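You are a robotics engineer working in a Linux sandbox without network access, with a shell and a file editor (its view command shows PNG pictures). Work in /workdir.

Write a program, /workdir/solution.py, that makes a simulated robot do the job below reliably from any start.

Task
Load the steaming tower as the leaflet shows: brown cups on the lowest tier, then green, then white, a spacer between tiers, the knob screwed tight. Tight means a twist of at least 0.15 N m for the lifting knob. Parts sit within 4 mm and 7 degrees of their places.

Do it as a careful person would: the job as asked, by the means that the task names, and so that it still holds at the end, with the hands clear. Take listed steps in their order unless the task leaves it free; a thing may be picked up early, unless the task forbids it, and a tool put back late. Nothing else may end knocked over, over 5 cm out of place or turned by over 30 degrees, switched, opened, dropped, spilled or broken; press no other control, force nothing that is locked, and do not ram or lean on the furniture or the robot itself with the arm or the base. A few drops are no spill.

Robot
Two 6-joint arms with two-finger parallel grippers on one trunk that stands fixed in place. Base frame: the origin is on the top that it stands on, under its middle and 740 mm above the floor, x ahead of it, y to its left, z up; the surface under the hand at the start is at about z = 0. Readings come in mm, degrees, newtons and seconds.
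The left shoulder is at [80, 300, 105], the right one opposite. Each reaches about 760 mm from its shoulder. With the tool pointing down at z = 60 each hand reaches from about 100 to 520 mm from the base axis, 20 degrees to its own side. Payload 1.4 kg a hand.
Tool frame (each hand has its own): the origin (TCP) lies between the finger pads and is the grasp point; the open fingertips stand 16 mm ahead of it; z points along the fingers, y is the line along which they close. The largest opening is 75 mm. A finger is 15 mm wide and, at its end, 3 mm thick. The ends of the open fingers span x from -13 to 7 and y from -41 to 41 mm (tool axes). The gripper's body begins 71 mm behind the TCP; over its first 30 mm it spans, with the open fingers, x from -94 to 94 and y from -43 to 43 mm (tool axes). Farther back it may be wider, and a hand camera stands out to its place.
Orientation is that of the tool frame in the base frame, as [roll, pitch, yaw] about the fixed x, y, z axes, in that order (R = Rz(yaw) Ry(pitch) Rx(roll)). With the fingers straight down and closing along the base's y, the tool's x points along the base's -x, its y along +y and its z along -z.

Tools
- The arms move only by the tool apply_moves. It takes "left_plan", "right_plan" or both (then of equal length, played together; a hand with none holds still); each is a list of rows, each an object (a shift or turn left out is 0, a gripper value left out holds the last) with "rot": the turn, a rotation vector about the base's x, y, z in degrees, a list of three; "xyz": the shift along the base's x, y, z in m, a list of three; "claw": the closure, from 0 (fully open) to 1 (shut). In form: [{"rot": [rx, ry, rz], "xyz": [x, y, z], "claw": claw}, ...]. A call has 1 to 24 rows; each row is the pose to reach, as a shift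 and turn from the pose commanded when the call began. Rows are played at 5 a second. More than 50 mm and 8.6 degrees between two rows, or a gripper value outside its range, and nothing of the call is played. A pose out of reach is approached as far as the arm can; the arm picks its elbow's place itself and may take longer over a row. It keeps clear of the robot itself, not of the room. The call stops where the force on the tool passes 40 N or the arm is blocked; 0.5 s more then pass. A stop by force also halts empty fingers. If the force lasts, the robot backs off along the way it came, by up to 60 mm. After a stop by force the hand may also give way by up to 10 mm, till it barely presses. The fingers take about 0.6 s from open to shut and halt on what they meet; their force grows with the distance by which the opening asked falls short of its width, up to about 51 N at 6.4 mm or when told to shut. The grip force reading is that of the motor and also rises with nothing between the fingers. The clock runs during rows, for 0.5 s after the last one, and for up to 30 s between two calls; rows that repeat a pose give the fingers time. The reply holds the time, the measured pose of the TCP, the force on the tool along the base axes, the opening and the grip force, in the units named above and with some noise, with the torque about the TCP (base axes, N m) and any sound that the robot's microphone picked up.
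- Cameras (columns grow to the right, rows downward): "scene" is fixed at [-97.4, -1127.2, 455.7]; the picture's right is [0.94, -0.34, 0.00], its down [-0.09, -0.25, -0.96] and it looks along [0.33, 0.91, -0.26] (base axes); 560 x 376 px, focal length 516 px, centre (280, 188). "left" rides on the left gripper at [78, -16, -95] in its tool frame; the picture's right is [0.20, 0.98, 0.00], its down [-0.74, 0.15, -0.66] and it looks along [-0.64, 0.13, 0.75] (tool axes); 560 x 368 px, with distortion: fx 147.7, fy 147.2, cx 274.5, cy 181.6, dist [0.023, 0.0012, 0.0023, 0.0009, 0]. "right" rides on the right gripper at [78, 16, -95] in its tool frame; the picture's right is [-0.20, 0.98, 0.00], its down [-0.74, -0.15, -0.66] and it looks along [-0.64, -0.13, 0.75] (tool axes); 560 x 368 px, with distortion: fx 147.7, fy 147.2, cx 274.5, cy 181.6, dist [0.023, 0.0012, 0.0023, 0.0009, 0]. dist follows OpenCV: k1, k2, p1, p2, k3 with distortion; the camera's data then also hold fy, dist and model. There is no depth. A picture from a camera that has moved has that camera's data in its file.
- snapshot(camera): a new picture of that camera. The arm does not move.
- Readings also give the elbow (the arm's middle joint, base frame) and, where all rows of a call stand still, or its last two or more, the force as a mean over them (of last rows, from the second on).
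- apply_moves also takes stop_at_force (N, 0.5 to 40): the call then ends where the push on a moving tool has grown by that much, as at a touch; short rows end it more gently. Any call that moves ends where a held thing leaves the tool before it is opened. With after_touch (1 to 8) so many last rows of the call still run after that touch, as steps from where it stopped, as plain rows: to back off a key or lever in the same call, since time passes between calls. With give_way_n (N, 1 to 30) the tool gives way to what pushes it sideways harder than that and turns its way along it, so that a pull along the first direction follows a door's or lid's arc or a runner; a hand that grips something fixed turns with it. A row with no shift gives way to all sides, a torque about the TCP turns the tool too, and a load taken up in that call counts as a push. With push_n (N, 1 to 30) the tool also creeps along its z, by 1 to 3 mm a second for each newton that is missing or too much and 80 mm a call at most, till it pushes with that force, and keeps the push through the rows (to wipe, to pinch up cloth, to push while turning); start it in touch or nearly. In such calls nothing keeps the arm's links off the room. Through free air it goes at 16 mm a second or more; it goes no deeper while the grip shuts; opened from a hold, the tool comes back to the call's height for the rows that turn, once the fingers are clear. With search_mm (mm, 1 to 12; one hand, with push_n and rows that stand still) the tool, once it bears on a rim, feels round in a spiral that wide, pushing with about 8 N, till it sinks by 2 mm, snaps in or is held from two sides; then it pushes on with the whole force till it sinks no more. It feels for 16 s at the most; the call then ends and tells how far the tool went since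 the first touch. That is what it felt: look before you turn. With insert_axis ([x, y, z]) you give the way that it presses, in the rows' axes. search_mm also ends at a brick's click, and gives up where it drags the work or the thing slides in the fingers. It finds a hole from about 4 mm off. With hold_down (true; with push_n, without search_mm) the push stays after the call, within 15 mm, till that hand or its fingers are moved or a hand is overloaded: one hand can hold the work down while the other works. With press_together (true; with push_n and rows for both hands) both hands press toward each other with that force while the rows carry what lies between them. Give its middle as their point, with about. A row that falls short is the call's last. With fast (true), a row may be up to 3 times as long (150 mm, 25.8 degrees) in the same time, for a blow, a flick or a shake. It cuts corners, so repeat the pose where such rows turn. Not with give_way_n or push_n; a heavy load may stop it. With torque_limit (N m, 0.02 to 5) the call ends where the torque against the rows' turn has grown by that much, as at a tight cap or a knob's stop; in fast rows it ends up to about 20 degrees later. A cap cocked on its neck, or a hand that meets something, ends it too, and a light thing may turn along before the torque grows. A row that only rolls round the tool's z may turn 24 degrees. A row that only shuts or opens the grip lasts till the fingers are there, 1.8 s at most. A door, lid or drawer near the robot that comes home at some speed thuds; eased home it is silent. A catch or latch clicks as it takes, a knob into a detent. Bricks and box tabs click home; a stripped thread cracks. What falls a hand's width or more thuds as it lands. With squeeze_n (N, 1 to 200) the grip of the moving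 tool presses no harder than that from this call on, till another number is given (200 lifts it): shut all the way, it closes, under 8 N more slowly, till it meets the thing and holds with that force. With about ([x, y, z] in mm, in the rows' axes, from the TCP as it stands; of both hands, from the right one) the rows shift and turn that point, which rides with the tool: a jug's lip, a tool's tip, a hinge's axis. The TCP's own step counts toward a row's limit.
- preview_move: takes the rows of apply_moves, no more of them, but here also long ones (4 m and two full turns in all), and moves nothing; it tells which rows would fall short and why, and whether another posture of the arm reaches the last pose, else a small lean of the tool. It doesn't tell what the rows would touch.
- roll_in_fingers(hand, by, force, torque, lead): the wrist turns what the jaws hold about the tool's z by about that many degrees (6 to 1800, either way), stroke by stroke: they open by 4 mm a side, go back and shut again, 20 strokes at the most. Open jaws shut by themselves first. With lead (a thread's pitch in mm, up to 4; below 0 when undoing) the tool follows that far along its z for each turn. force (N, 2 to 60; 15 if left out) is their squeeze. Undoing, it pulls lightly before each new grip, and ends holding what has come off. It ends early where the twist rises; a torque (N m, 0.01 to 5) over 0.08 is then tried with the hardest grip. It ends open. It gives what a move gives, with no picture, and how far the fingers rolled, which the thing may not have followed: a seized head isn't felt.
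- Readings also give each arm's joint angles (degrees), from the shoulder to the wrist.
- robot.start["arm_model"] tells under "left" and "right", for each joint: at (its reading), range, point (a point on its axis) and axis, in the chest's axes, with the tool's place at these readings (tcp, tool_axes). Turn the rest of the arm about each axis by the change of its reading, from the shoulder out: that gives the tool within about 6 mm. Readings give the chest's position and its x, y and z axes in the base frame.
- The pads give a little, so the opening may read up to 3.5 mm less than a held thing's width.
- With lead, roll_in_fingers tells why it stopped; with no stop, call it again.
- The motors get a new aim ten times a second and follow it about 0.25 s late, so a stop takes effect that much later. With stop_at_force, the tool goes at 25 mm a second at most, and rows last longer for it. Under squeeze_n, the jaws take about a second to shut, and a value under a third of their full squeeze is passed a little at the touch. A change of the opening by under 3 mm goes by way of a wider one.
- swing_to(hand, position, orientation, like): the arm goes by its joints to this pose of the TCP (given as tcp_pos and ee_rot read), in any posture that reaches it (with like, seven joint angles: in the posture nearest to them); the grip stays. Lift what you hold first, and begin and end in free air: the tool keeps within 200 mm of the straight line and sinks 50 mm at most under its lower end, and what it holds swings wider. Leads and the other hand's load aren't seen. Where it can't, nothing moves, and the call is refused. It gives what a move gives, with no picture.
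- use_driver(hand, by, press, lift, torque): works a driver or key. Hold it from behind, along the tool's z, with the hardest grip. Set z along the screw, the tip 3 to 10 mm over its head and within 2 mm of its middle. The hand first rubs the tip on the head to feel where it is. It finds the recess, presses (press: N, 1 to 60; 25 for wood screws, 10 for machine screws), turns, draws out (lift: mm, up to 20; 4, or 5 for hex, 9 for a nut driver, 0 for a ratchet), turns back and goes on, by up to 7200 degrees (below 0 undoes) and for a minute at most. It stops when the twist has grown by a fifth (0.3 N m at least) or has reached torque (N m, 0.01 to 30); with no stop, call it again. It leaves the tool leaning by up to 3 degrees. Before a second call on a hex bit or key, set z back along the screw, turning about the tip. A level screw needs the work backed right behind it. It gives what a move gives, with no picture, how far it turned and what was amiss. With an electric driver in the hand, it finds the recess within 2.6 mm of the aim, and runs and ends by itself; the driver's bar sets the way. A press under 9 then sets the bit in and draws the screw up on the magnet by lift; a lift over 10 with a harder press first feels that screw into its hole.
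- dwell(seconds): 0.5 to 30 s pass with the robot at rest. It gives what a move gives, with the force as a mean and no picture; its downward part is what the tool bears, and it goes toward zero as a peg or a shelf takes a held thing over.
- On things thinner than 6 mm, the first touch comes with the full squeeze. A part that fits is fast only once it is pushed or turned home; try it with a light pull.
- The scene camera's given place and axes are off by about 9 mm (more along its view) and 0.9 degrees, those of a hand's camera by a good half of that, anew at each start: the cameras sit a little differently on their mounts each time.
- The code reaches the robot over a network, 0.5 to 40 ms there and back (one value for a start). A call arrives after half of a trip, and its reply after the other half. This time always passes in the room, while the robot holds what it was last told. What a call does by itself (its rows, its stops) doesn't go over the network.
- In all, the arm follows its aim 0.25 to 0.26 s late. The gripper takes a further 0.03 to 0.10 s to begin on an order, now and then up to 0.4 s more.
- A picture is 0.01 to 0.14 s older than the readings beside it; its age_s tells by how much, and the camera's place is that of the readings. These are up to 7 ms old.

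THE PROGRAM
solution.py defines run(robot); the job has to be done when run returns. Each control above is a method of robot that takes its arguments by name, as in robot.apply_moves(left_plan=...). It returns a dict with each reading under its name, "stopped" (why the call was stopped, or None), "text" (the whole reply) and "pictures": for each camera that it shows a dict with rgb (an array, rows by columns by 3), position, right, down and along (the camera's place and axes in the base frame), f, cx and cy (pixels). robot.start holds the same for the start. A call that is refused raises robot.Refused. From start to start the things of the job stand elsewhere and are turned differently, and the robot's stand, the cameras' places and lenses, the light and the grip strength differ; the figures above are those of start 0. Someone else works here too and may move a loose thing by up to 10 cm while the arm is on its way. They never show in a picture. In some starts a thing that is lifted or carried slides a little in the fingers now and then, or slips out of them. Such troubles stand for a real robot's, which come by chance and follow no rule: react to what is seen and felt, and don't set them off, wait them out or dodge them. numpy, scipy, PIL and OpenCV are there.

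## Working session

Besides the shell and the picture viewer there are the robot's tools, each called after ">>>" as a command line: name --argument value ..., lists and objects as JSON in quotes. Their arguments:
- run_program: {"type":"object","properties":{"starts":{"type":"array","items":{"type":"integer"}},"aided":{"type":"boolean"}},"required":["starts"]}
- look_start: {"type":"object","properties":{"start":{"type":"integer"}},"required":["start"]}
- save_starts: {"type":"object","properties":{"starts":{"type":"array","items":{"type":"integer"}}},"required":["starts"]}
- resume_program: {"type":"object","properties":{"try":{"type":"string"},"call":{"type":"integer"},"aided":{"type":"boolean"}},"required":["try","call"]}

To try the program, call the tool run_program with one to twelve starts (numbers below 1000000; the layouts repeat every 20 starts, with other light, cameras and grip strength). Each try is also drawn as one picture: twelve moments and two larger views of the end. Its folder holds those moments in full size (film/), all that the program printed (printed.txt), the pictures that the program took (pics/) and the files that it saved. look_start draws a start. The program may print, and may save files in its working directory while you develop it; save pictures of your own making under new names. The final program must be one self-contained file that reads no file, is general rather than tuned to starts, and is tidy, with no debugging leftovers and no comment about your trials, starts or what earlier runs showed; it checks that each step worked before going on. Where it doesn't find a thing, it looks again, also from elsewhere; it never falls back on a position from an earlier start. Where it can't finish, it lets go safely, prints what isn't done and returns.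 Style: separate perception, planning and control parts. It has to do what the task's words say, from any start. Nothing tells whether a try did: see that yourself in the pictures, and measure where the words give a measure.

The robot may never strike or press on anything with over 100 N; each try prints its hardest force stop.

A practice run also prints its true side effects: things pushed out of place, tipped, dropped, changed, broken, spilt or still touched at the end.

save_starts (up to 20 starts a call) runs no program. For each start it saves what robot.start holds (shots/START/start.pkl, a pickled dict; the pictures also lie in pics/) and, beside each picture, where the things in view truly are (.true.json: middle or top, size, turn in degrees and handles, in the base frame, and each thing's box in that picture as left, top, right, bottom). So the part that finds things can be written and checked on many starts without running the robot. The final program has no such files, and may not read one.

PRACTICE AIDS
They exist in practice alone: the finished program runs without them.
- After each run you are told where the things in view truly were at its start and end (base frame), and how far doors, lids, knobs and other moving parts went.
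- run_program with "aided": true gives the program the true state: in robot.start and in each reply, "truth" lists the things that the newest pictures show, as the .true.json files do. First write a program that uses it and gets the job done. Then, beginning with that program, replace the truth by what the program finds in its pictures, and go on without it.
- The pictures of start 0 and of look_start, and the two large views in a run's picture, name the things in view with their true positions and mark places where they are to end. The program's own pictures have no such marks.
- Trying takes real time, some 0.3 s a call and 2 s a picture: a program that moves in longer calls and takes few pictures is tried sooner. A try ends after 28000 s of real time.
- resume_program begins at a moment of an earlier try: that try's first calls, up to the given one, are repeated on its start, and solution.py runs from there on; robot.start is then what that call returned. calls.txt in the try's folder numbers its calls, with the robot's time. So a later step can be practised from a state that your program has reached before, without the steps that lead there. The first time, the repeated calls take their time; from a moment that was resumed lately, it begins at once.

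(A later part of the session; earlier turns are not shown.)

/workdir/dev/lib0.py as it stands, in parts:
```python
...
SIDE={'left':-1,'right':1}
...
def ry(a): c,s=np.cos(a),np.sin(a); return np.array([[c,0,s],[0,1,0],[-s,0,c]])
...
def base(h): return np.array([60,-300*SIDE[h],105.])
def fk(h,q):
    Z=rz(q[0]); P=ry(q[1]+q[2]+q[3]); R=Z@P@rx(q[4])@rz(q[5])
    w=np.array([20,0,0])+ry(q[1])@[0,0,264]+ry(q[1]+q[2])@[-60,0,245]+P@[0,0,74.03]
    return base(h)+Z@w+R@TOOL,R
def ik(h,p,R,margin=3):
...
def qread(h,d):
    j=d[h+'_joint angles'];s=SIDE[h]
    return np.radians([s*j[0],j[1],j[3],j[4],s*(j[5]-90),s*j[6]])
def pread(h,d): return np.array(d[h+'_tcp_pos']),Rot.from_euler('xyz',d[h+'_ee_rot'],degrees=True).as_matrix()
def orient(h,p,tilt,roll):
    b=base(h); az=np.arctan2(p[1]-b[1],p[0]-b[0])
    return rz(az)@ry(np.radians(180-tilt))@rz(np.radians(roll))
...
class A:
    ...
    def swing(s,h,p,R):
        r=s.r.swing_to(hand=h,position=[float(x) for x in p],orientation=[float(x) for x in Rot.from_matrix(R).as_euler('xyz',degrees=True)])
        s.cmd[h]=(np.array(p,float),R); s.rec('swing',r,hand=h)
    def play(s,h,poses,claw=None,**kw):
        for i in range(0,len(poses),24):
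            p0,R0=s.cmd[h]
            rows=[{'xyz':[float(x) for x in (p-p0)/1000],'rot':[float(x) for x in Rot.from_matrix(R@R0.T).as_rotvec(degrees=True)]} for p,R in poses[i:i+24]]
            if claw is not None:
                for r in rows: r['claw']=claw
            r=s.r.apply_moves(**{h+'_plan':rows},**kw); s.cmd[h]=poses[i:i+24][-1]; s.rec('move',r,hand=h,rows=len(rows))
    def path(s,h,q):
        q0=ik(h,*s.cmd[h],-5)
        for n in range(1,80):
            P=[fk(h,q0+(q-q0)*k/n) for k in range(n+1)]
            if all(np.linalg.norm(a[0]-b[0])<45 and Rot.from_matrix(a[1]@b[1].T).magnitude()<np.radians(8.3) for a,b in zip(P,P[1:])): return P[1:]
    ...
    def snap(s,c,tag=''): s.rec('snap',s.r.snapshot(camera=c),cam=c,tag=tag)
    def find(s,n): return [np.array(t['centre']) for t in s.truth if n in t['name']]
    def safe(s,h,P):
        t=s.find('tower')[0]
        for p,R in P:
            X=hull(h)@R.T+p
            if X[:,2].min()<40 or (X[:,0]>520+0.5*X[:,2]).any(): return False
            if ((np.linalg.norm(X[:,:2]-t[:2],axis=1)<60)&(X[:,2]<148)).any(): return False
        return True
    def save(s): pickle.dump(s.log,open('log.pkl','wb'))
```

View /workdir/v/a.png

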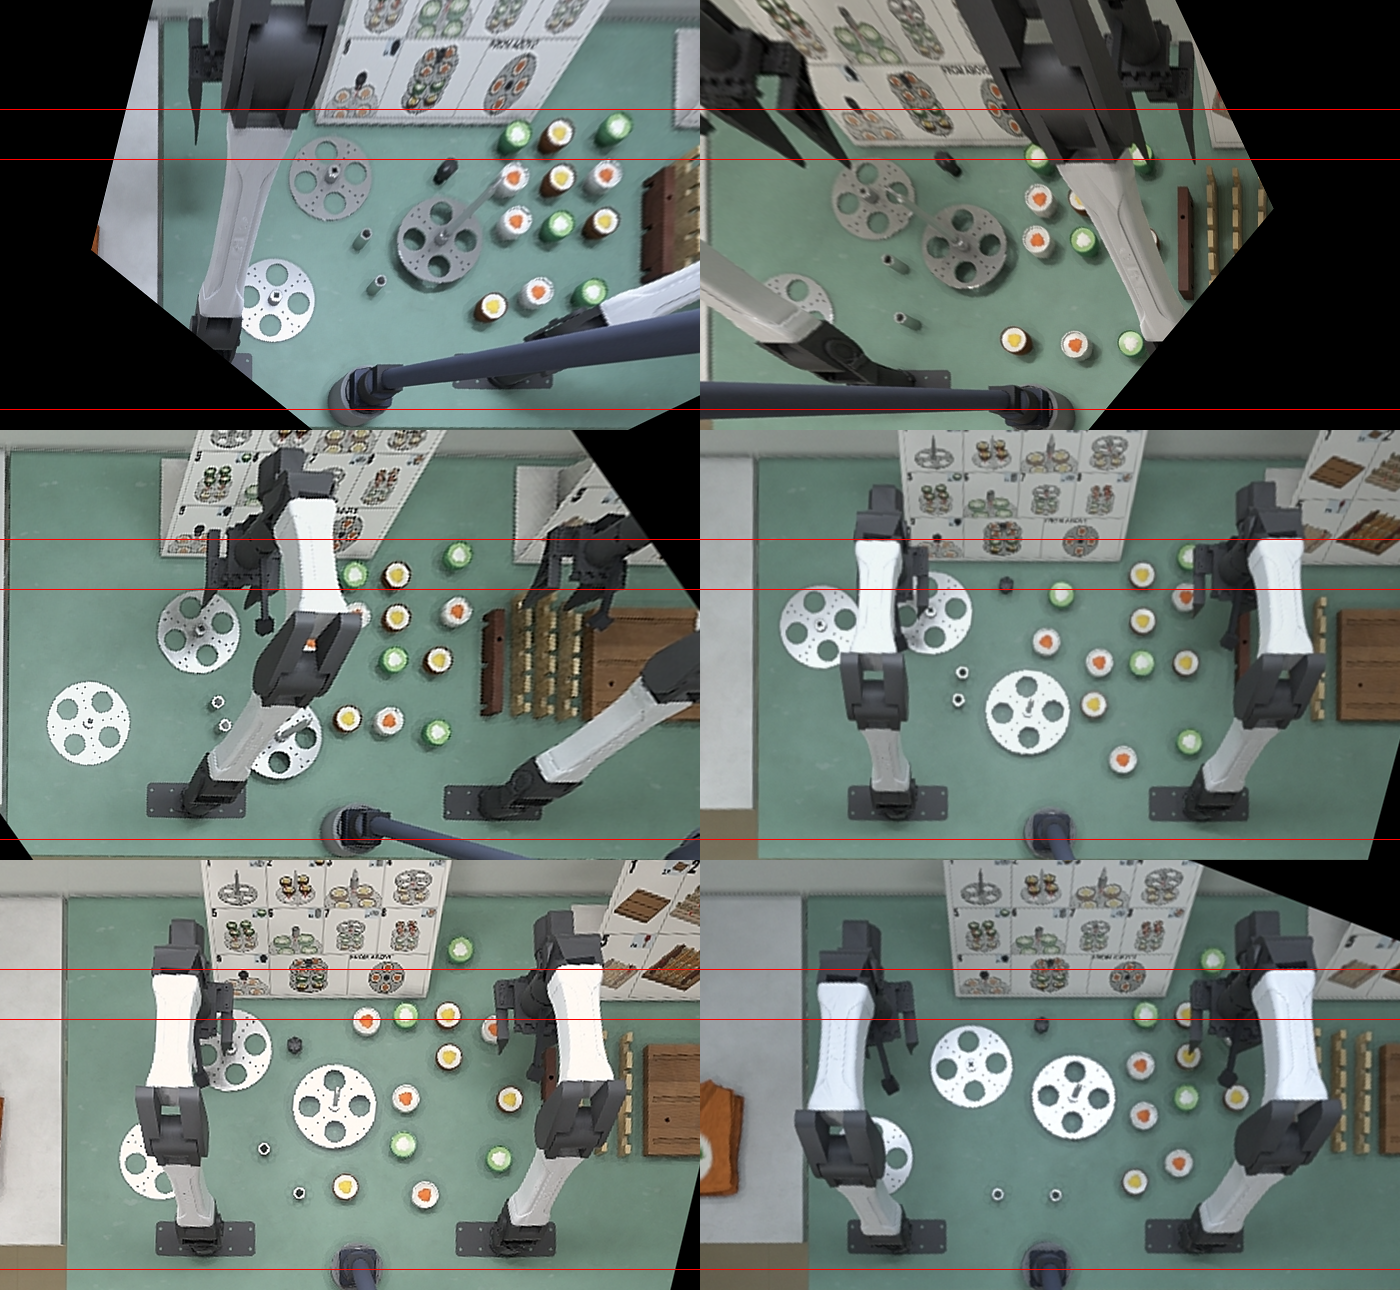

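```bash
cd /workdir; cat > solution.py <<'E'
import sys; sys.path.insert(0,'/workdir/dev')
from lib0 import *
SURVEY=[(-60,260,-75),(-25,260,-75),(10,260,-75),(45,260,-75),(60,370,0),(30,370,0),(0,370,0),(-30,370,0),(-10,280,75),(25,280,75),(60,280,75),(40,215,0),(-5,215,0),(-50,215,0)]
def sq(h,az,r,roll,z=185,tilt=12):
    s=SIDE[h]; az=np.radians(az*s); p=np.r_[base(h)[:2]+r*np.array([np.cos(az),np.sin(az)]),z]
    for t in range(tilt,40,2):
        q=ik(h,p,orient(h,p,t,roll*s))
        if q is not None: return q
def run(robot):
    a=A(robot)
    def go(h,q,claw=None): P=a.path(h,q); a.play(h,P+[P[-1]]*2,claw)
    for h in SIDE:
        p=pread(h,a.last)[0]*[1,1,0]+[0,0,185]; a.swing(h,p,orient(h,p,18,np.degrees(qread(h,a.last)[5])))
    for h in SIDE:
        for v in SURVEY: go(h,sq(h,*v)); a.snap(h,'survey')
        t=a.find('tower')[0]
        T=a.find('spacer') if h=='left' else [min(a.find(n),key=lambda c:abs(np.linalg.norm((c-base(h))[:2])-330)) for n in('bean','pandan','shrimp')]
        for c in T:
            d=(c-base(h))[:2]; az=np.degrees(np.arctan2(d[1],d[0]))*SIDE[h]; r=np.linalg.norm(d)
            up=sq(h,az,max(r,215),0); go(h,up)
            for dr,z,tl in ((10,70,0),(35,62,35)):
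                q=sq(h,az,r+dr,0,z,tl)
                if r>200 and q is not None and a.safe(h,a.path(h,q)): go(h,q); a.snap(h,'close')
            go(h,up)
        go(h,sq(h,*SURVEY[-1]))
    a.save()
E
cd dev; python3 - <<'E'
import sys; sys.path.insert(0,'..')
from solution import *
np.set_printoptions(precision=0,suppress=True)
for v in SURVEY:
    q=sq('right',*v); p,R=fk('right',q); print(v,np.degrees(q),p,p+R@[78,16,-95])
for tilt in (0,10,20,30):
    o=[]
    for r in range(100,640,40):
        zs=[z for z in range(10,330,2) if ik('right',np.array([60+r,-300,z]),ry(np.radians(180-tilt)),2.5) is not None]
        o.append(f'{r}:{max(zs) if zs else "-"}')
    print(tilt,*o)
E
```

```text
(-60, 260, -75) [-50.  -9. 100.  77.   2. -65.] [ 190. -525.  185.] [ 101. -513.  271.]
(-25, 260, -75) [-15.  -9. 100.  77.   2. -65.] [ 296. -410.  185.] [ 216. -451.  271.]
(10, 260, -75) [ 20.  -9. 100.  77.   2. -65.] [ 316. -255.  185.] [ 275. -334.  271.]
(45, 260, -75) [ 55.  -9. 100.  77.   2. -65.] [ 244. -116.  185.] [ 256. -205.  271.]
(60, 370, 0) [60. 23. 62. 83.  0. -0.] [245.  20. 185.] [183. -55. 262.]
(30, 370, 0) [30. 23. 62. 83.  0.  0.] [ 380. -115.  185.] [ 289. -149.  262.]
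(0, 370, 0) [ 0. 23. 62. 83. -0.  0.] [ 430. -300.  185.] [ 334. -284.  262.]
(-30, 370, 0) [-30.  23.  62.  83.  -0.  -0.] [ 380. -485.  185.] [ 305. -423.  262.]
(-10, 280, 75) [-19.  -5.  96.  77.  -2.  66.] [ 336. -349.  185.] [ 326. -266.  277.]
(25, 280, 75) [16. -5. 96. 77. -2. 66.] [ 314. -182.  185.] [ 258. -120.  277.]
(60, 280, 75) [51. -5. 96. 77. -2. 66.] [200. -58. 185.] [119. -39. 277.]
(40, 215, 0) [ 40. -12. 101.  79.   0.   0.] [ 225. -162.  185.] [ 141. -211.  262.]
(-5, 215, 0) [ -5. -12. 101.  79.  -0.  -0.] [ 274. -319.  185.] [ 180. -294.  262.]
(-50, 215, 0) [-50. -12. 101.  79.   0.   0.] [ 198. -465.  185.] [ 149. -381.  262.]
0 100:136 140:154 180:164 220:168 260:166 300:158 340:142 380:118 420:82 460:24 500:- 540:- 580:- 620:-
10 100:156 140:180 180:196 220:204 260:206 300:204 340:194 380:176 420:150 460:112 500:34 540:- 580:- 620:-
20 100:178 140:210 180:230 220:244 260:250 300:250 340:244 380:232 420:210 460:180 500:128 540:44 580:- 620:-
30 100:208 140:246 180:270 220:286 260:294 300:298 340:294 380:284 420:268 460:240 500:196 540:140 580:58 620:-
```

>>> run_program --starts '[20,22,24,26,27,28,31,34,36,38]' --aided true

```text
start 20: the program ran to its end; ended at 101 s after 86 calls; force stops 0; side effects: none; picture: runs/006_start20/film.png
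truly, at the start (base frame, mm): tower base middle [234.0, 51.0, 66.0], turned 90.0 degrees; bean cake cup middle [333.0, -291.0, 13.0], turned 136.0 degrees; bean cake cup middle [212.0, -85.0, 13.0], turned -82.0 degrees; bean cake cup middle [499.0, -180.0, 13.0], turned 20.0 degrees; bean cake cup middle [417.0, -182.0, 13.0], turned -121.0 degrees; tier spacer middle [351.0, 104.0, 13.0], turned -79.0 degrees; cup tier middle [428.0, 238.0, 9.0], turned -79.0 degrees; pandan cake cup middle [175.0, -285.0, 13.0], turned 3.0 degrees; pandan cake cup middle [497.0, -88.0, 13.0], turned 9.0 degrees; pandan cake cup middle [335.0, -180.0, 13.0], turned 98.0 degrees; pandan cake cup middle [578.0, -240.0, 13.0], turned 85.0 degrees; tier spacer middle [236.0, 261.0, 13.0], turned -76.0 degrees; cup tier middle [207.0, 411.0, 9.0], turned 1.0 degrees; shrimp cake cup middle [450.0, -306.0, 13.0], turned -63.0 degrees; shrimp cake cup middle [375.0, -14.0, 13.0], turned 58.0 degrees; shrimp cake cup middle [195.0, -178.0, 13.0], turned -4.0 degrees
truly, at the end (base frame, mm): tower base middle [234.0, 51.0, 66.0], turned 90.0 degrees; bean cake cup middle [333.0, -291.0, 13.0], turned 136.0 degrees; bean cake cup middle [212.0, -85.0, 13.0], turned -82.0 degrees; bean cake cup middle [499.0, -180.0, 13.0], turned 20.0 degrees; bean cake cup middle [417.0, -182.0, 13.0], turned -121.0 degrees; tier spacer middle [351.0, 104.0, 13.0], turned -79.0 degrees; cup tier middle [428.0, 238.0, 9.0], turned -79.0 degrees; pandan cake cup middle [175.0, -285.0, 13.0], turned 3.0 degrees; pandan cake cup middle [497.0, -88.0, 13.0], turned 9.0 degrees; pandan cake cup middle [335.0, -180.0, 13.0], turned 98.0 degrees; pandan cake cup middle [578.0, -240.0, 13.0], turned 85.0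 degrees; tier spacer middle [236.0, 261.0, 13.0], turned -76.0 degrees; cup tier middle [207.0, 411.0, 9.0], turned 1.0 degrees; shrimp cake cup middle [450.0, -306.0, 13.0], turned -63.0 degrees; shrimp cake cup middle [375.0, -14.0, 13.0], turned 58.0 degrees; shrimp cake cup middle [195.0, -178.0, 13.0], turned -4.0 degrees

start 22: the program ran to its end; ended at 98 s after 86 calls; force stops 0; side effects: none; picture: runs/006_start22/film.png
truly, at the start (base frame, mm): tower base middle [212.0, -154.0, 66.0], turned 93.0 degrees; bean cake cup middle [335.0, -467.0, 13.0], turned 145.0 degrees; bean cake cup middle [353.0, -199.0, 13.0], turned -99.0 degrees; bean cake cup middle [499.0, -380.0, 13.0], turned 20.0 degrees; bean cake cup middle [417.0, -382.0, 13.0], turned -121.0 degrees; tier spacer middle [254.0, -41.0, 13.0], turned -91.0 degrees; cup tier middle [401.0, -35.0, 9.0], turned -92.0 degrees; pandan cake cup middle [147.0, -453.0, 13.0], turned -25.0 degrees; pandan cake cup middle [499.0, -297.0, 13.0], turned -27.0 degrees; pandan cake cup middle [337.0, -387.0, 13.0], turned 95.0 degrees; pandan cake cup middle [512.0, -508.0, 13.0], turned 87.0 degrees; tier spacer middle [180.0, 33.0, 13.0], turned -82.0 degrees; cup tier middle [423.0, 208.0, 9.0], turned 31.0 degrees; shrimp cake cup middle [428.0, -493.0, 13.0], turned -56.0 degrees; shrimp cake cup middle [252.0, -291.0, 13.0], turned 31.0 degrees; shrimp cake cup middle [159.0, -365.0, 13.0], turned -72.0 degrees
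truly, at the end (base frame, mm): tower base middle [212.0, -154.0, 66.0], turned 93.0 degrees; bean cake cup middle [335.0, -467.0, 13.0], turned 145.0 degrees; bean cake cup middle [353.0, -199.0, 13.0], turned -99.0 degrees; bean cake cup middle [499.0, -380.0, 13.0], turned 20.0 degrees; bean cake cup middle [417.0, -382.0, 13.0], turned -121.0 degrees; tier spacer middle [254.0, -41.0, 13.0], turned -91.0 degrees; cup tier middle [401.0, -35.0, 9.0], turned -92.0 degrees; pandan cake cup middle [147.0, -453.0, 13.0], turned -25.0 degrees; pandan cake cup middle [499.0, -297.0, 13.0], turned -27.0 degrees; pandan cake cup middle [337.0, -387.0, 13.0], turned 95.0 degrees; pandan cake cup middle [512.0, -508.0, 13.0], turned 87.0 degrees; tier spacer middle [180.0, 33.0, 13.0], turned -82.0 degrees; cup tier middle [423.0, 208.0, 9.0], turned 31.0 degrees; shrimp cake cup middle [428.0, -493.0, 13.0], turned -56.0 degrees; shrimp cake cup middle [252.0, -291.0, 13.0], turned 31.0 degrees; shrimp cake cup middle [159.0, -365.0, 13.0], turned -72.0 degrees

start 24: the program ran to its end; ended at 105 s after 90 calls; force stops 0; side effects: none; picture: runs/006_start24/film.png
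truly, at the start (base frame, mm): tower base middle [331.0, -53.0, 66.0], turned -93.0 degrees; bean cake cup middle [335.0, -367.0, 13.0], turned 145.0 degrees; bean cake cup middle [143.0, -109.0, 13.0], turned -54.0 degrees; bean cake cup middle [508.0, -284.0, 13.0], turned 7.0 degrees; bean cake cup middle [423.0, -283.0, 13.0], turned -113.0 degrees; tier spacer middle [206.0, 73.0, 13.0], turned -64.0 degrees; cup tier middle [380.0, 152.0, 9.0], turned -101.0 degrees; pandan cake cup middle [166.0, -354.0, 13.0], turned -8.0 degrees; pandan cake cup middle [499.0, -197.0, 13.0], turned -27.0 degrees; pandan cake cup middle [338.0, -280.0, 13.0], turned 99.0 degrees; pandan cake cup middle [588.0, -354.0, 13.0], turned 84.0 degrees; tier spacer middle [138.0, 98.0, 13.0], turned -103.0 degrees; cup tier middle [299.0, 384.0, 9.0], turned -139.0 degrees; shrimp cake cup middle [484.0, -383.0, 13.0], turned -89.0 degrees; shrimp cake cup middle [296.0, -194.0, 13.0], turned 60.0 degrees; shrimp cake cup middle [201.0, -200.0, 13.0], turned -66.0 degrees
truly, at the end (base frame, mm): tower base middle [331.0, -53.0, 66.0], turned -93.0 degrees; bean cake cup middle [335.0, -367.0, 13.0], turned 145.0 degrees; bean cake cup middle [143.0, -109.0, 13.0], turned -54.0 degrees; bean cake cup middle [508.0, -284.0, 13.0], turned 7.0 degrees; bean cake cup middle [423.0, -283.0, 13.0], turned -113.0 degrees; tier spacer middle [206.0, 73.0, 13.0], turned -64.0 degrees; cup tier middle [380.0, 152.0, 9.0], turned -101.0 degrees; pandan cake cup middle [166.0, -354.0, 13.0], turned -8.0 degrees; pandan cake cup middle [499.0, -197.0, 13.0], turned -27.0 degrees; pandan cake cup middle [338.0, -280.0, 13.0], turned 99.0 degrees; pandan cake cup middle [588.0, -354.0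, 13.0], turned 84.0 degrees; tier spacer middle [138.0, 98.0, 13.0], turned -103.0 degrees; cup tier middle [299.0, 384.0, 9.0], turned -139.0 degrees; shrimp cake cup middle [484.0, -383.0, 13.0], turned -89.0 degrees; shrimp cake cup middle [296.0, -194.0, 13.0], turned 60.0 degrees; shrimp cake cup middle [201.0, -200.0, 13.0], turned -66.0 degrees

start 26: the program ran to its end; ended at 94 s after 78 calls; force stops 0; side effects: none; picture: runs/006_start26/film.png
truly, at the start (base frame, mm): tower base middle [183.0, 142.0, 66.0], turned 88.0 degrees; bean cake cup middle [335.0, -167.0, 13.0], turned 145.0 degrees; bean cake cup middle [219.0, 11.0, 13.0], turned -83.0 degrees; bean cake cup middle [499.0, -80.0, 13.0], turned 20.0 degrees; bean cake cup middle [417.0, -82.0, 13.0], turned -121.0 degrees; tier spacer middle [248.0, 270.0, 13.0], turned 74.0 degrees; cup tier middle [394.0, 301.0, 9.0], turned -70.0 degrees; pandan cake cup middle [194.0, -168.0, 13.0], turned -9.0 degrees; pandan cake cup middle [499.0, 3.0, 13.0], turned -27.0 degrees; pandan cake cup middle [335.0, -79.0, 13.0], turned 99.0 degrees; pandan cake cup middle [540.0, -202.0, 13.0], turned -168.0 degrees; tier spacer middle [203.0, 256.0, 13.0], turned -115.0 degrees; cup tier middle [211.0, 519.0, 9.0], turned -123.0 degrees; shrimp cake cup middle [430.0, -201.0, 13.0], turned -58.0 degrees; shrimp cake cup middle [369.0, 85.0, 13.0], turned 74.0 degrees; shrimp cake cup middle [215.0, -71.0, 13.0], turned -23.0 degrees
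truly, at the end (base frame, mm): tower base middle [183.0, 142.0, 66.0], turned 88.0 degrees; bean cake cup middle [335.0, -167.0, 13.0], turned 145.0 degrees; bean cake cup middle [219.0, 11.0, 13.0], turned -83.0 degrees; bean cake cup middle [499.0, -80.0, 13.0], turned 20.0 degrees; bean cake cup middle [417.0, -82.0, 13.0], turned -121.0 degrees; tier spacer middle [248.0, 270.0, 13.0], turned 74.0 degrees; cup tier middle [394.0, 301.0, 9.0], turned -70.0 degrees; pandan cake cup middle [194.0, -168.0, 13.0], turned -9.0 degrees; pandan cake cup middle [499.0, 3.0, 13.0], turned -27.0 degrees; pandan cake cup middle [335.0, -79.0, 13.0], turned 99.0 degrees; pandan cake cup middle [540.0, -202.0, 13.0], turned -168.0 degrees; tier spacer middle [203.0, 256.0, 13.0], turned -115.0 degrees; cup tier middle [211.0, 519.0, 9.0], turned -123.0 degrees; shrimp cake cup middle [430.0, -201.0, 13.0], turned -58.0 degrees; shrimp cake cup middle [369.0, 85.0, 13.0], turned 74.0 degrees; shrimp cake cup middle [215.0, -71.0, 13.0], turned -23.0 degrees

start 27: the program ran to its end; ended at 103 s after 90 calls; force stops 0; side effects: none; picture: runs/006_start27/film.png
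truly, at the start (base frame, mm): tower base middle [351.0, -160.0, 66.0], turned -89.0 degrees; bean cake cup middle [335.0, -467.0, 13.0], turned 145.0 degrees; bean cake cup middle [202.0, -238.0, 13.0], turned -98.0 degrees; bean cake cup middle [499.0, -380.0, 13.0], turned 20.0 degrees; bean cake cup middle [417.0, -382.0, 13.0], turned -121.0 degrees; tier spacer middle [186.0, -71.0, 13.0], turned -68.0 degrees; cup tier middle [433.0, 49.0, 9.0], turned -82.0 degrees; pandan cake cup middle [246.0, -500.0, 13.0], turned -29.0 degrees; pandan cake cup middle [499.0, -297.0, 13.0], turned -27.0 degrees; pandan cake cup middle [337.0, -378.0, 13.0], turned 89.0 degrees; pandan cake cup middle [595.0, -425.0, 13.0], turned 50.0 degrees; tier spacer middle [225.0, -17.0, 13.0], turned -99.0 degrees; cup tier middle [267.0, 172.0, 9.0], turned -141.0 degrees; shrimp cake cup middle [508.0, -461.0, 13.0], turned -86.0 degrees; shrimp cake cup middle [335.0, -297.0, 13.0], turned 51.0 degrees; shrimp cake cup middle [202.0, -320.0, 13.0], turned -38.0 degrees
truly, at the end (base frame, mm): tower base middle [351.0, -160.0, 66.0], turned -89.0 degrees; bean cake cup middle [335.0, -467.0, 13.0], turned 145.0 degrees; bean cake cup middle [202.0, -238.0, 13.0], turned -98.0 degrees; bean cake cup middle [499.0, -380.0, 13.0], turned 20.0 degrees; bean cake cup middle [417.0, -382.0, 13.0], turned -121.0 degrees; tier spacer middle [186.0, -71.0, 13.0], turned -68.0 degrees; cup tier middle [433.0, 49.0, 9.0], turned -82.0 degrees; pandan cake cup middle [246.0, -500.0, 13.0], turned -29.0 degrees; pandan cake cup middle [499.0, -297.0, 13.0], turned -27.0 degrees; pandan cake cup middle [337.0, -378.0, 13.0], turned 89.0 degrees; pandan cake cup middle [595.0, -425.0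, 13.0], turned 50.0 degrees; tier spacer middle [225.0, -17.0, 13.0], turned -99.0 degrees; cup tier middle [267.0, 172.0, 9.0], turned -141.0 degrees; shrimp cake cup middle [508.0, -461.0, 13.0], turned -86.0 degrees; shrimp cake cup middle [335.0, -297.0, 13.0], turned 51.0 degrees; shrimp cake cup middle [202.0, -320.0, 13.0], turned -38.0 degrees

start 28: the program ran to its end; ended at 99 s after 84 calls; force stops 0; side effects: none; picture: runs/006_start28/film.png
truly, at the start (base frame, mm): tower base middle [284.0, 146.0, 66.0], turned -90.0 degrees; bean cake cup middle [334.0, -173.0, 13.0], turned 146.0 degrees; bean cake cup middle [201.0, 11.0, 13.0], turned -97.0 degrees; bean cake cup middle [525.0, -90.0, 13.0], turned 7.0 degrees; bean cake cup middle [417.0, -82.0, 13.0], turned -121.0 degrees; tier spacer middle [288.0, 316.0, 13.0], turned -100.0 degrees; cup tier middle [443.0, 342.0, 9.0], turned -85.0 degrees; pandan cake cup middle [235.0, -167.0, 13.0], turned -1.0 degrees; pandan cake cup middle [500.0, -7.0, 13.0], turned -12.0 degrees; pandan cake cup middle [335.0, -80.0, 13.0], turned 98.0 degrees; pandan cake cup middle [566.0, -195.0, 13.0], turned 150.0 degrees; tier spacer middle [154.0, 206.0, 13.0], turned 165.0 degrees; cup tier middle [193.0, 510.0, 9.0], turned -79.0 degrees; shrimp cake cup middle [459.0, -164.0, 13.0], turned -100.0 degrees; shrimp cake cup middle [335.0, 3.0, 13.0], turned 51.0 degrees; shrimp cake cup middle [218.0, -81.0, 13.0], turned -48.0 degrees
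truly, at the end (base frame, mm): tower base middle [284.0, 146.0, 66.0], turned -90.0 degrees; bean cake cup middle [334.0, -173.0, 13.0], turned 146.0 degrees; bean cake cup middle [201.0, 11.0, 13.0], turned -97.0 degrees; bean cake cup middle [525.0, -90.0, 13.0], turned 7.0 degrees; bean cake cup middle [417.0, -82.0, 13.0], turned -121.0 degrees; tier spacer middle [288.0, 316.0, 13.0], turned -100.0 degrees; cup tier middle [443.0, 342.0, 9.0], turned -85.0 degrees; pandan cake cup middle [235.0, -167.0, 13.0], turned -1.0 degrees; pandan cake cup middle [500.0, -7.0, 13.0], turned -12.0 degrees; pandan cake cup middle [335.0, -80.0, 13.0], turned 98.0 degrees; pandan cake cup middle [566.0, -195.0, 13.0], turned 150.0 degrees; tier spacer middle [154.0, 206.0, 13.0], turned 165.0 degrees; cup tier middle [193.0, 510.0, 9.0], turned -79.0 degrees; shrimp cake cup middle [459.0, -164.0, 13.0], turned -100.0 degrees; shrimp cake cup middle [335.0, 3.0, 13.0], turned 51.0 degrees; shrimp cake cup middle [218.0, -81.0, 13.0], turned -48.0 degrees

start 31: the program ran to its end; ended at 98 s after 84 calls; force stops 0; side effects: none; picture: runs/006_start31/film.png
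truly, at the start (base frame, mm): tower base middle [300.0, 5.0, 66.0], turned -91.0 degrees; bean cake cup middle [334.0, -324.0, 13.0], turned 149.0 degrees; bean cake cup middle [166.0, -79.0, 13.0], turned -57.0 degrees; bean cake cup middle [506.0, -238.0, 13.0], turned 8.0 degrees; bean cake cup middle [417.0, -232.0, 13.0], turned -121.0 degrees; tier spacer middle [135.0, 13.0, 13.0], turned -59.0 degrees; cup tier middle [438.0, 200.0, 9.0], turned -78.0 degrees; pandan cake cup middle [225.0, -353.0, 13.0], turned -10.0 degrees; pandan cake cup middle [499.0, -147.0, 13.0], turned -27.0 degrees; pandan cake cup middle [335.0, -230.0, 13.0], turned 98.0 degrees; pandan cake cup middle [504.0, -333.0, 13.0], turned 73.0 degrees; cup tier middle [234.0, 338.0, 9.0], turned -98.0 degrees; shrimp cake cup middle [417.0, -315.0, 13.0], turned -74.0 degrees; shrimp cake cup middle [302.0, -152.0, 13.0], turned 80.0 degrees; shrimp cake cup middle [169.0, -247.0, 13.0], turned -20.0 degrees; shrimp cake cup middle [387.0, -140.0, 13.0], turned -161.0 degrees
truly, at the end (base frame, mm): tower base middle [300.0, 5.0, 66.0], turned -91.0 degrees; bean cake cup middle [334.0, -324.0, 13.0], turned 149.0 degrees; bean cake cup middle [166.0, -79.0, 13.0], turned -57.0 degrees; bean cake cup middle [506.0, -238.0, 13.0], turned 8.0 degrees; bean cake cup middle [417.0, -232.0, 13.0], turned -121.0 degrees; tier spacer middle [135.0, 13.0, 13.0], turned -59.0 degrees; cup tier middle [438.0, 200.0, 9.0], turned -78.0 degrees; pandan cake cup middle [225.0, -353.0, 13.0], turned -10.0 degrees; pandan cake cup middle [499.0, -147.0, 13.0], turned -27.0 degrees; pandan cake cup middle [335.0, -230.0, 13.0], turned 98.0 degrees; pandan cake cup middle [504.0, -333.0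, 13.0], turned 73.0 degrees; cup tier middle [234.0, 338.0, 9.0], turned -98.0 degrees; shrimp cake cup middle [418.0, -372.0, 13.0], turned -78.0 degrees; shrimp cake cup middle [302.0, -152.0, 13.0], turned 80.0 degrees; shrimp cake cup middle [169.0, -247.0, 13.0], turned -20.0 degrees; shrimp cake cup middle [387.0, -140.0, 13.0], turned -161.0 degrees

start 34: the program ran to its end; ended at 105 s after 86 calls; force stops 0; side effects: none; picture: runs/006_start34/film.png
truly, at the start (base frame, mm): tower base middle [321.0, 43.0, 66.0], turned -89.0 degrees; bean cake cup middle [333.0, -302.0, 13.0], turned 151.0 degrees; bean cake cup middle [161.0, 22.0, 13.0], turned -104.0 degrees; bean cake cup middle [499.0, -180.0, 13.0], turned 20.0 degrees; bean cake cup middle [417.0, -182.0, 13.0], turned -121.0 degrees; tier spacer middle [235.0, 182.0, 13.0], turned -94.0 degrees; cup tier middle [438.0, 250.0, 9.0], turned -78.0 degrees; pandan cake cup middle [217.0, -280.0, 13.0], turned 36.0 degrees; pandan cake cup middle [499.0, -97.0, 13.0], turned -27.0 degrees; pandan cake cup middle [245.0, -92.0, 13.0], turned 73.0 degrees; pandan cake cup middle [628.0, -204.0, 13.0], turned 84.0 degrees; tier spacer middle [148.0, 112.0, 13.0], turned -60.0 degrees; cup tier middle [221.0, 391.0, 9.0], turned -78.0 degrees; shrimp cake cup middle [472.0, -273.0, 13.0], turned -69.0 degrees; shrimp cake cup middle [335.0, -97.0, 13.0], turned 51.0 degrees; shrimp cake cup middle [145.0, -135.0, 13.0], turned -57.0 degrees
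truly, at the end (base frame, mm): tower base middle [321.0, 43.0, 66.0], turned -89.0 degrees; bean cake cup middle [333.0, -302.0, 13.0], turned 151.0 degrees; bean cake cup middle [161.0, 22.0, 13.0], turned -104.0 degrees; bean cake cup middle [499.0, -180.0, 13.0], turned 20.0 degrees; bean cake cup middle [417.0, -182.0, 13.0], turned -121.0 degrees; tier spacer middle [235.0, 182.0, 13.0], turned -94.0 degrees; cup tier middle [438.0, 250.0, 9.0], turned -78.0 degrees; pandan cake cup middle [217.0, -280.0, 13.0], turned 36.0 degrees; pandan cake cup middle [499.0, -97.0, 13.0], turned -27.0 degrees; pandan cake cup middle [245.0, -92.0, 13.0], turned 73.0 degrees; pandan cake cup middle [628.0, -204.0, 13.0], turned 84.0 degrees; tier spacer middle [148.0, 112.0, 13.0], turned -60.0 degrees; cup tier middle [221.0, 391.0, 9.0], turned -78.0 degrees; shrimp cake cup middle [472.0, -273.0, 13.0], turned -69.0 degrees; shrimp cake cup middle [335.0, -97.0, 13.0], turned 51.0 degrees; shrimp cake cup middle [145.0, -135.0, 13.0], turned -57.0 degrees

start 36: the program ran to its end; ended at 105 s after 88 calls; force stops 0; side effects: none; picture: runs/006_start36/film.png
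truly, at the start (base frame, mm): tower base middle [308.0, -47.0, 66.0], turned -89.0 degrees; bean cake cup middle [335.0, -367.0, 13.0], turned 145.0 degrees; bean cake cup middle [173.0, -138.0, 13.0], turned -62.0 degrees; bean cake cup middle [507.0, -287.0, 13.0], turned -7.0 degrees; bean cake cup middle [417.0, -282.0, 13.0], turned -121.0 degrees; tier spacer middle [135.0, -67.0, 13.0], turned -122.0 degrees; cup tier middle [438.0, 150.0, 9.0], turned -78.0 degrees; pandan cake cup middle [162.0, -305.0, 13.0], turned -27.0 degrees; pandan cake cup middle [499.0, -197.0, 13.0], turned -27.0 degrees; pandan cake cup middle [335.0, -280.0, 13.0], turned 98.0 degrees; pandan cake cup middle [519.0, -399.0, 13.0], turned 77.0 degrees; tier spacer middle [249.0, 65.0, 13.0], turned -121.0 degrees; cup tier middle [262.0, 314.0, 9.0], turned -105.0 degrees; shrimp cake cup middle [423.0, -383.0, 13.0], turned -62.0 degrees; shrimp cake cup middle [325.0, -180.0, 13.0], turned 27.0 degrees; shrimp cake cup middle [250.0, -287.0, 13.0], turned -44.0 degrees
truly, at the end (base frame, mm): tower base middle [308.0, -47.0, 66.0], turned -89.0 degrees; bean cake cup middle [335.0, -367.0, 13.0], turned 145.0 degrees; bean cake cup middle [173.0, -138.0, 13.0], turned -62.0 degrees; bean cake cup middle [507.0, -287.0, 13.0], turned -7.0 degrees; bean cake cup middle [417.0, -282.0, 13.0], turned -121.0 degrees; tier spacer middle [135.0, -67.0, 13.0], turned -122.0 degrees; cup tier middle [438.0, 150.0, 9.0], turned -78.0 degrees; pandan cake cup middle [162.0, -305.0, 13.0], turned -27.0 degrees; pandan cake cup middle [499.0, -197.0, 13.0], turned -27.0 degrees; pandan cake cup middle [335.0, -280.0, 13.0], turned 98.0 degrees; pandan cake cup middle [519.0,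 -399.0, 13.0], turned 77.0 degrees; tier spacer middle [249.0, 65.0, 13.0], turned -121.0 degrees; cup tier middle [262.0, 314.0, 9.0], turned -105.0 degrees; shrimp cake cup middle [423.0, -383.0, 13.0], turned -62.0 degrees; shrimp cake cup middle [325.0, -180.0, 13.0], turned 27.0 degrees; shrimp cake cup middle [250.0, -287.0, 13.0], turned -44.0 degrees

start 38: the program ran to its end; ended at 105 s after 90 calls; force stops 0; side effects: none; picture: runs/006_start38/film.png
truly, at the start (base frame, mm): tower base middle [337.0, -54.0, 66.0], turned -93.0 degrees; bean cake cup middle [335.0, -377.0, 13.0], turned -43.0 degrees; bean cake cup middle [168.0, -175.0, 13.0], turned -76.0 degrees; bean cake cup middle [499.0, -280.0, 13.0], turned 20.0 degrees; bean cake cup middle [417.0, -282.0, 13.0], turned -121.0 degrees; tier spacer middle [142.0, -18.0, 13.0], turned -99.0 degrees; cup tier middle [402.0, 149.0, 9.0], turned -83.0 degrees; pandan cake cup middle [202.0, -398.0, 13.0], turned 15.0 degrees; pandan cake cup middle [499.0, -197.0, 13.0], turned -27.0 degrees; pandan cake cup middle [335.0, -277.0, 13.0], turned 93.0 degrees; pandan cake cup middle [605.0, -330.0, 13.0], turned 92.0 degrees; tier spacer middle [144.0, 96.0, 13.0], turned 55.0 degrees; cup tier middle [219.0, 350.0, 9.0], turned 179.0 degrees; shrimp cake cup middle [463.0, -379.0, 13.0], turned -42.0 degrees; shrimp cake cup middle [299.0, -193.0, 13.0], turned 59.0 degrees; shrimp cake cup middle [205.0, -263.0, 13.0], turned -71.0 degrees
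truly, at the end (base frame, mm): tower base middle [337.0, -54.0, 66.0], turned -93.0 degrees; bean cake cup middle [335.0, -377.0, 13.0], turned -43.0 degrees; bean cake cup middle [168.0, -175.0, 13.0], turned -76.0 degrees; bean cake cup middle [499.0, -280.0, 13.0], turned 20.0 degrees; bean cake cup middle [417.0, -282.0, 13.0], turned -121.0 degrees; tier spacer middle [142.0, -18.0, 13.0], turned -99.0 degrees; cup tier middle [402.0, 149.0, 9.0], turned -83.0 degrees; pandan cake cup middle [202.0, -398.0, 13.0], turned 15.0 degrees; pandan cake cup middle [499.0, -197.0, 13.0], turned -27.0 degrees; pandan cake cup middle [335.0, -277.0, 13.0], turned 93.0 degrees; pandan cake cup middle [605.0, -330.0, 13.0], turned 92.0 degrees; tier spacer middle [144.0, 96.0, 13.0], turned 55.0 degrees; cup tier middle [219.0, 350.0, 9.0], turned 179.0 degrees; shrimp cake cup middle [463.0, -379.0, 13.0], turned -42.0 degrees; shrimp cake cup middle [299.0, -193.0, 13.0], turned 59.0 degrees; shrimp cake cup middle [205.0, -263.0, 13.0], turned -71.0 degrees
```

```bash
cd /workdir; ls; ls dev runs; cat dev/lib0.py
```

```text
dev
pics
runs
shots
solution.py
start0
v
dev:
__pycache__
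avg.npy
cal0.py
cal1.py
cal2.py
cal3.py
cams.py
discs.pkl
fing.py
fit0.py
kin0.py
lib0.py
mont.py
ov.py
vis0.py

runs:
002_start0
003_start11
003_start13
003_start19
004_start1
004_start2
005_start1
006_start20
006_start22
006_start24
006_start26
006_start27
006_start28
006_start31
006_start34
006_start36
006_start38
import numpy as np, time, pickle
from scipy.spatial.transform import Rotation as Rot
SIDE={'left':-1,'right':1}
def rx(a): c,s=np.cos(a),np.sin(a); return np.array([[1,0,0],[0,c,-s],[0,s,c]])
def ry(a): c,s=np.cos(a),np.sin(a); return np.array([[c,0,s],[0,1,0],[-s,0,c]])
def rz(a): c,s=np.cos(a),np.sin(a); return np.array([[c,-s,0],[s,c,0],[0,0,1]])
TOOL=np.array([44,0,166.27]); L2=np.hypot(60,245); A2=np.arctan2(60,245)
LO=np.radians([-140,-88,2,-88,-88,-118]);HI=np.radians([140,118,175,88,88,118])
def base(h): return np.array([60,-300*SIDE[h],105.])
def fk(h,q):
    Z=rz(q[0]); P=ry(q[1]+q[2]+q[3]); R=Z@P@rx(q[4])@rz(q[5])
    w=np.array([20,0,0])+ry(q[1])@[0,0,264]+ry(q[1]+q[2])@[-60,0,245]+P@[0,0,74.03]
    return base(h)+Z@w+R@TOOL,R
def ik(h,p,R,margin=3):
    w=p-R@TOOL-base(h); q0=np.arctan2(w[1],w[0]); M=rz(-q0)@R
    q4=-np.arcsin(M[1,2]); th=np.arctan2(M[0,2],M[2,2])%(2*np.pi); q5=np.arctan2(M[1,0],M[1,1])
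    a=np.hypot(w[0],w[1])-20-74.03*np.sin(th); b=w[2]-74.03*np.cos(th)
    c=(a*a+b*b-264**2-L2**2)/(2*264*L2)
    if abs(c)>0.97: return None
    e=np.arccos(c); q1=np.arctan2(a,b)-np.arctan2(L2*np.sin(e),264+L2*c); q2=e+A2
    q=np.array([q0,q1,q2,th-q1-q2,q4,q5]); m=np.radians(margin)
    return q if (q>LO+m).all() and (q<HI-m).all() else None
def qread(h,d):
    j=d[h+'_joint angles'];s=SIDE[h]
    return np.radians([s*j[0],j[1],j[3],j[4],s*(j[5]-90),s*j[6]])
def pread(h,d): return np.array(d[h+'_tcp_pos']),Rot.from_euler('xyz',d[h+'_ee_rot'],degrees=True).as_matrix()
def orient(h,p,tilt,roll):
    b=base(h); az=np.arctan2(p[1]-b[1],p[0]-b[0])
    return rz(az)@ry(np.radians(180-tilt))@rz(np.radians(roll))
def hull(h):
    s=SIDE[h]
    return np.array([[x,y,z] for y in(-50,0,50) for x,z in((7,16),(-10,16),(-50,-25),(-94,-60),(7,-60))]+[[78+a,16*s+b,-95+c] for a in(-10,25) for b in(-16,16) for c in(-25,10)]+[[40,8*s,-100]])
class A:
    def __init__(s,robot):
        s.r=robot; s.last=robot.start; s.log=[]; s.truth=robot.start.get('truth'); s.cmd={h:pread(h,s.last) for h in SIDE}
    def rec(s,kind,r,**kw):
        if r.get('truth'): s.truth=r['truth']
        if 'time_s' in r: s.last=r
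        s.log.append(dict(kind=kind,read={k:v for k,v in s.last.items() if k not in('pictures','truth')},pics=r['pictures'],truth=s.truth,cmd=dict(s.cmd),wall=time.time(),**kw))
        if r['stopped'] or 'reach' in r['text']: print('!!',len(s.log),r['stopped'],[l for l in r['text'].split('\n') if 'reach' in l])
    def swing(s,h,p,R):
        r=s.r.swing_to(hand=h,position=[float(x) for x in p],orientation=[float(x) for x in Rot.from_matrix(R).as_euler('xyz',degrees=True)])
        s.cmd[h]=(np.array(p,float),R); s.rec('swing',r,hand=h)
    def play(s,h,poses,claw=None,**kw):
        for i in range(0,len(poses),24):
            p0,R0=s.cmd[h]
            rows=[{'xyz':[float(x) for x in (p-p0)/1000],'rot':[float(x) for x in Rot.from_matrix(R@R0.T).as_rotvec(degrees=True)]} for p,R in poses[i:i+24]]
            if claw is not None:
                for r in rows: r['claw']=claw
            r=s.r.apply_moves(**{h+'_plan':rows},**kw); s.cmd[h]=poses[i:i+24][-1]; s.rec('move',r,hand=h,rows=len(rows))
    def path(s,h,q):
        q0=ik(h,*s.cmd[h],-5)
        for n in range(1,80):
            P=[fk(h,q0+(q-q0)*k/n) for k in range(n+1)]
            if all(np.linalg.norm(a[0]-b[0])<45 and Rot.from_matrix(a[1]@b[1].T).magnitude()<np.radians(8.3) for a,b in zip(P,P[1:])): return P[1:]
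    def goq(s,h,q,claw=None): s.play(h,s.path(h,q),claw)
    def go(s,h,p,tilt=0,roll=0,claw=None):
        p=np.array(p,float); q=ik(h,p,orient(h,p,tilt,roll))
        if q is None: print('no ik',h,p,tilt,roll); return False
        s.goq(h,q,claw); return True
    def claw(s,h,c): s.play(h,[s.cmd[h]],c)
    def snap(s,c,tag=''): s.rec('snap',s.r.snapshot(camera=c),cam=c,tag=tag)
    def find(s,n): return [np.array(t['centre']) for t in s.truth if n in t['name']]
    def safe(s,h,P):
        t=s.find('tower')[0]
        for p,R in P:
            X=hull(h)@R.T+p
            if X[:,2].min()<40 or (X[:,0]>520+0.5*X[:,2]).any(): return False
            if ((np.linalg.norm(X[:,:2]-t[:2],axis=1)<60)&(X[:,2]<148)).any(): return False
        return True
    def save(s): pickle.dump(s.log,open('log.pkl','wb'))
```

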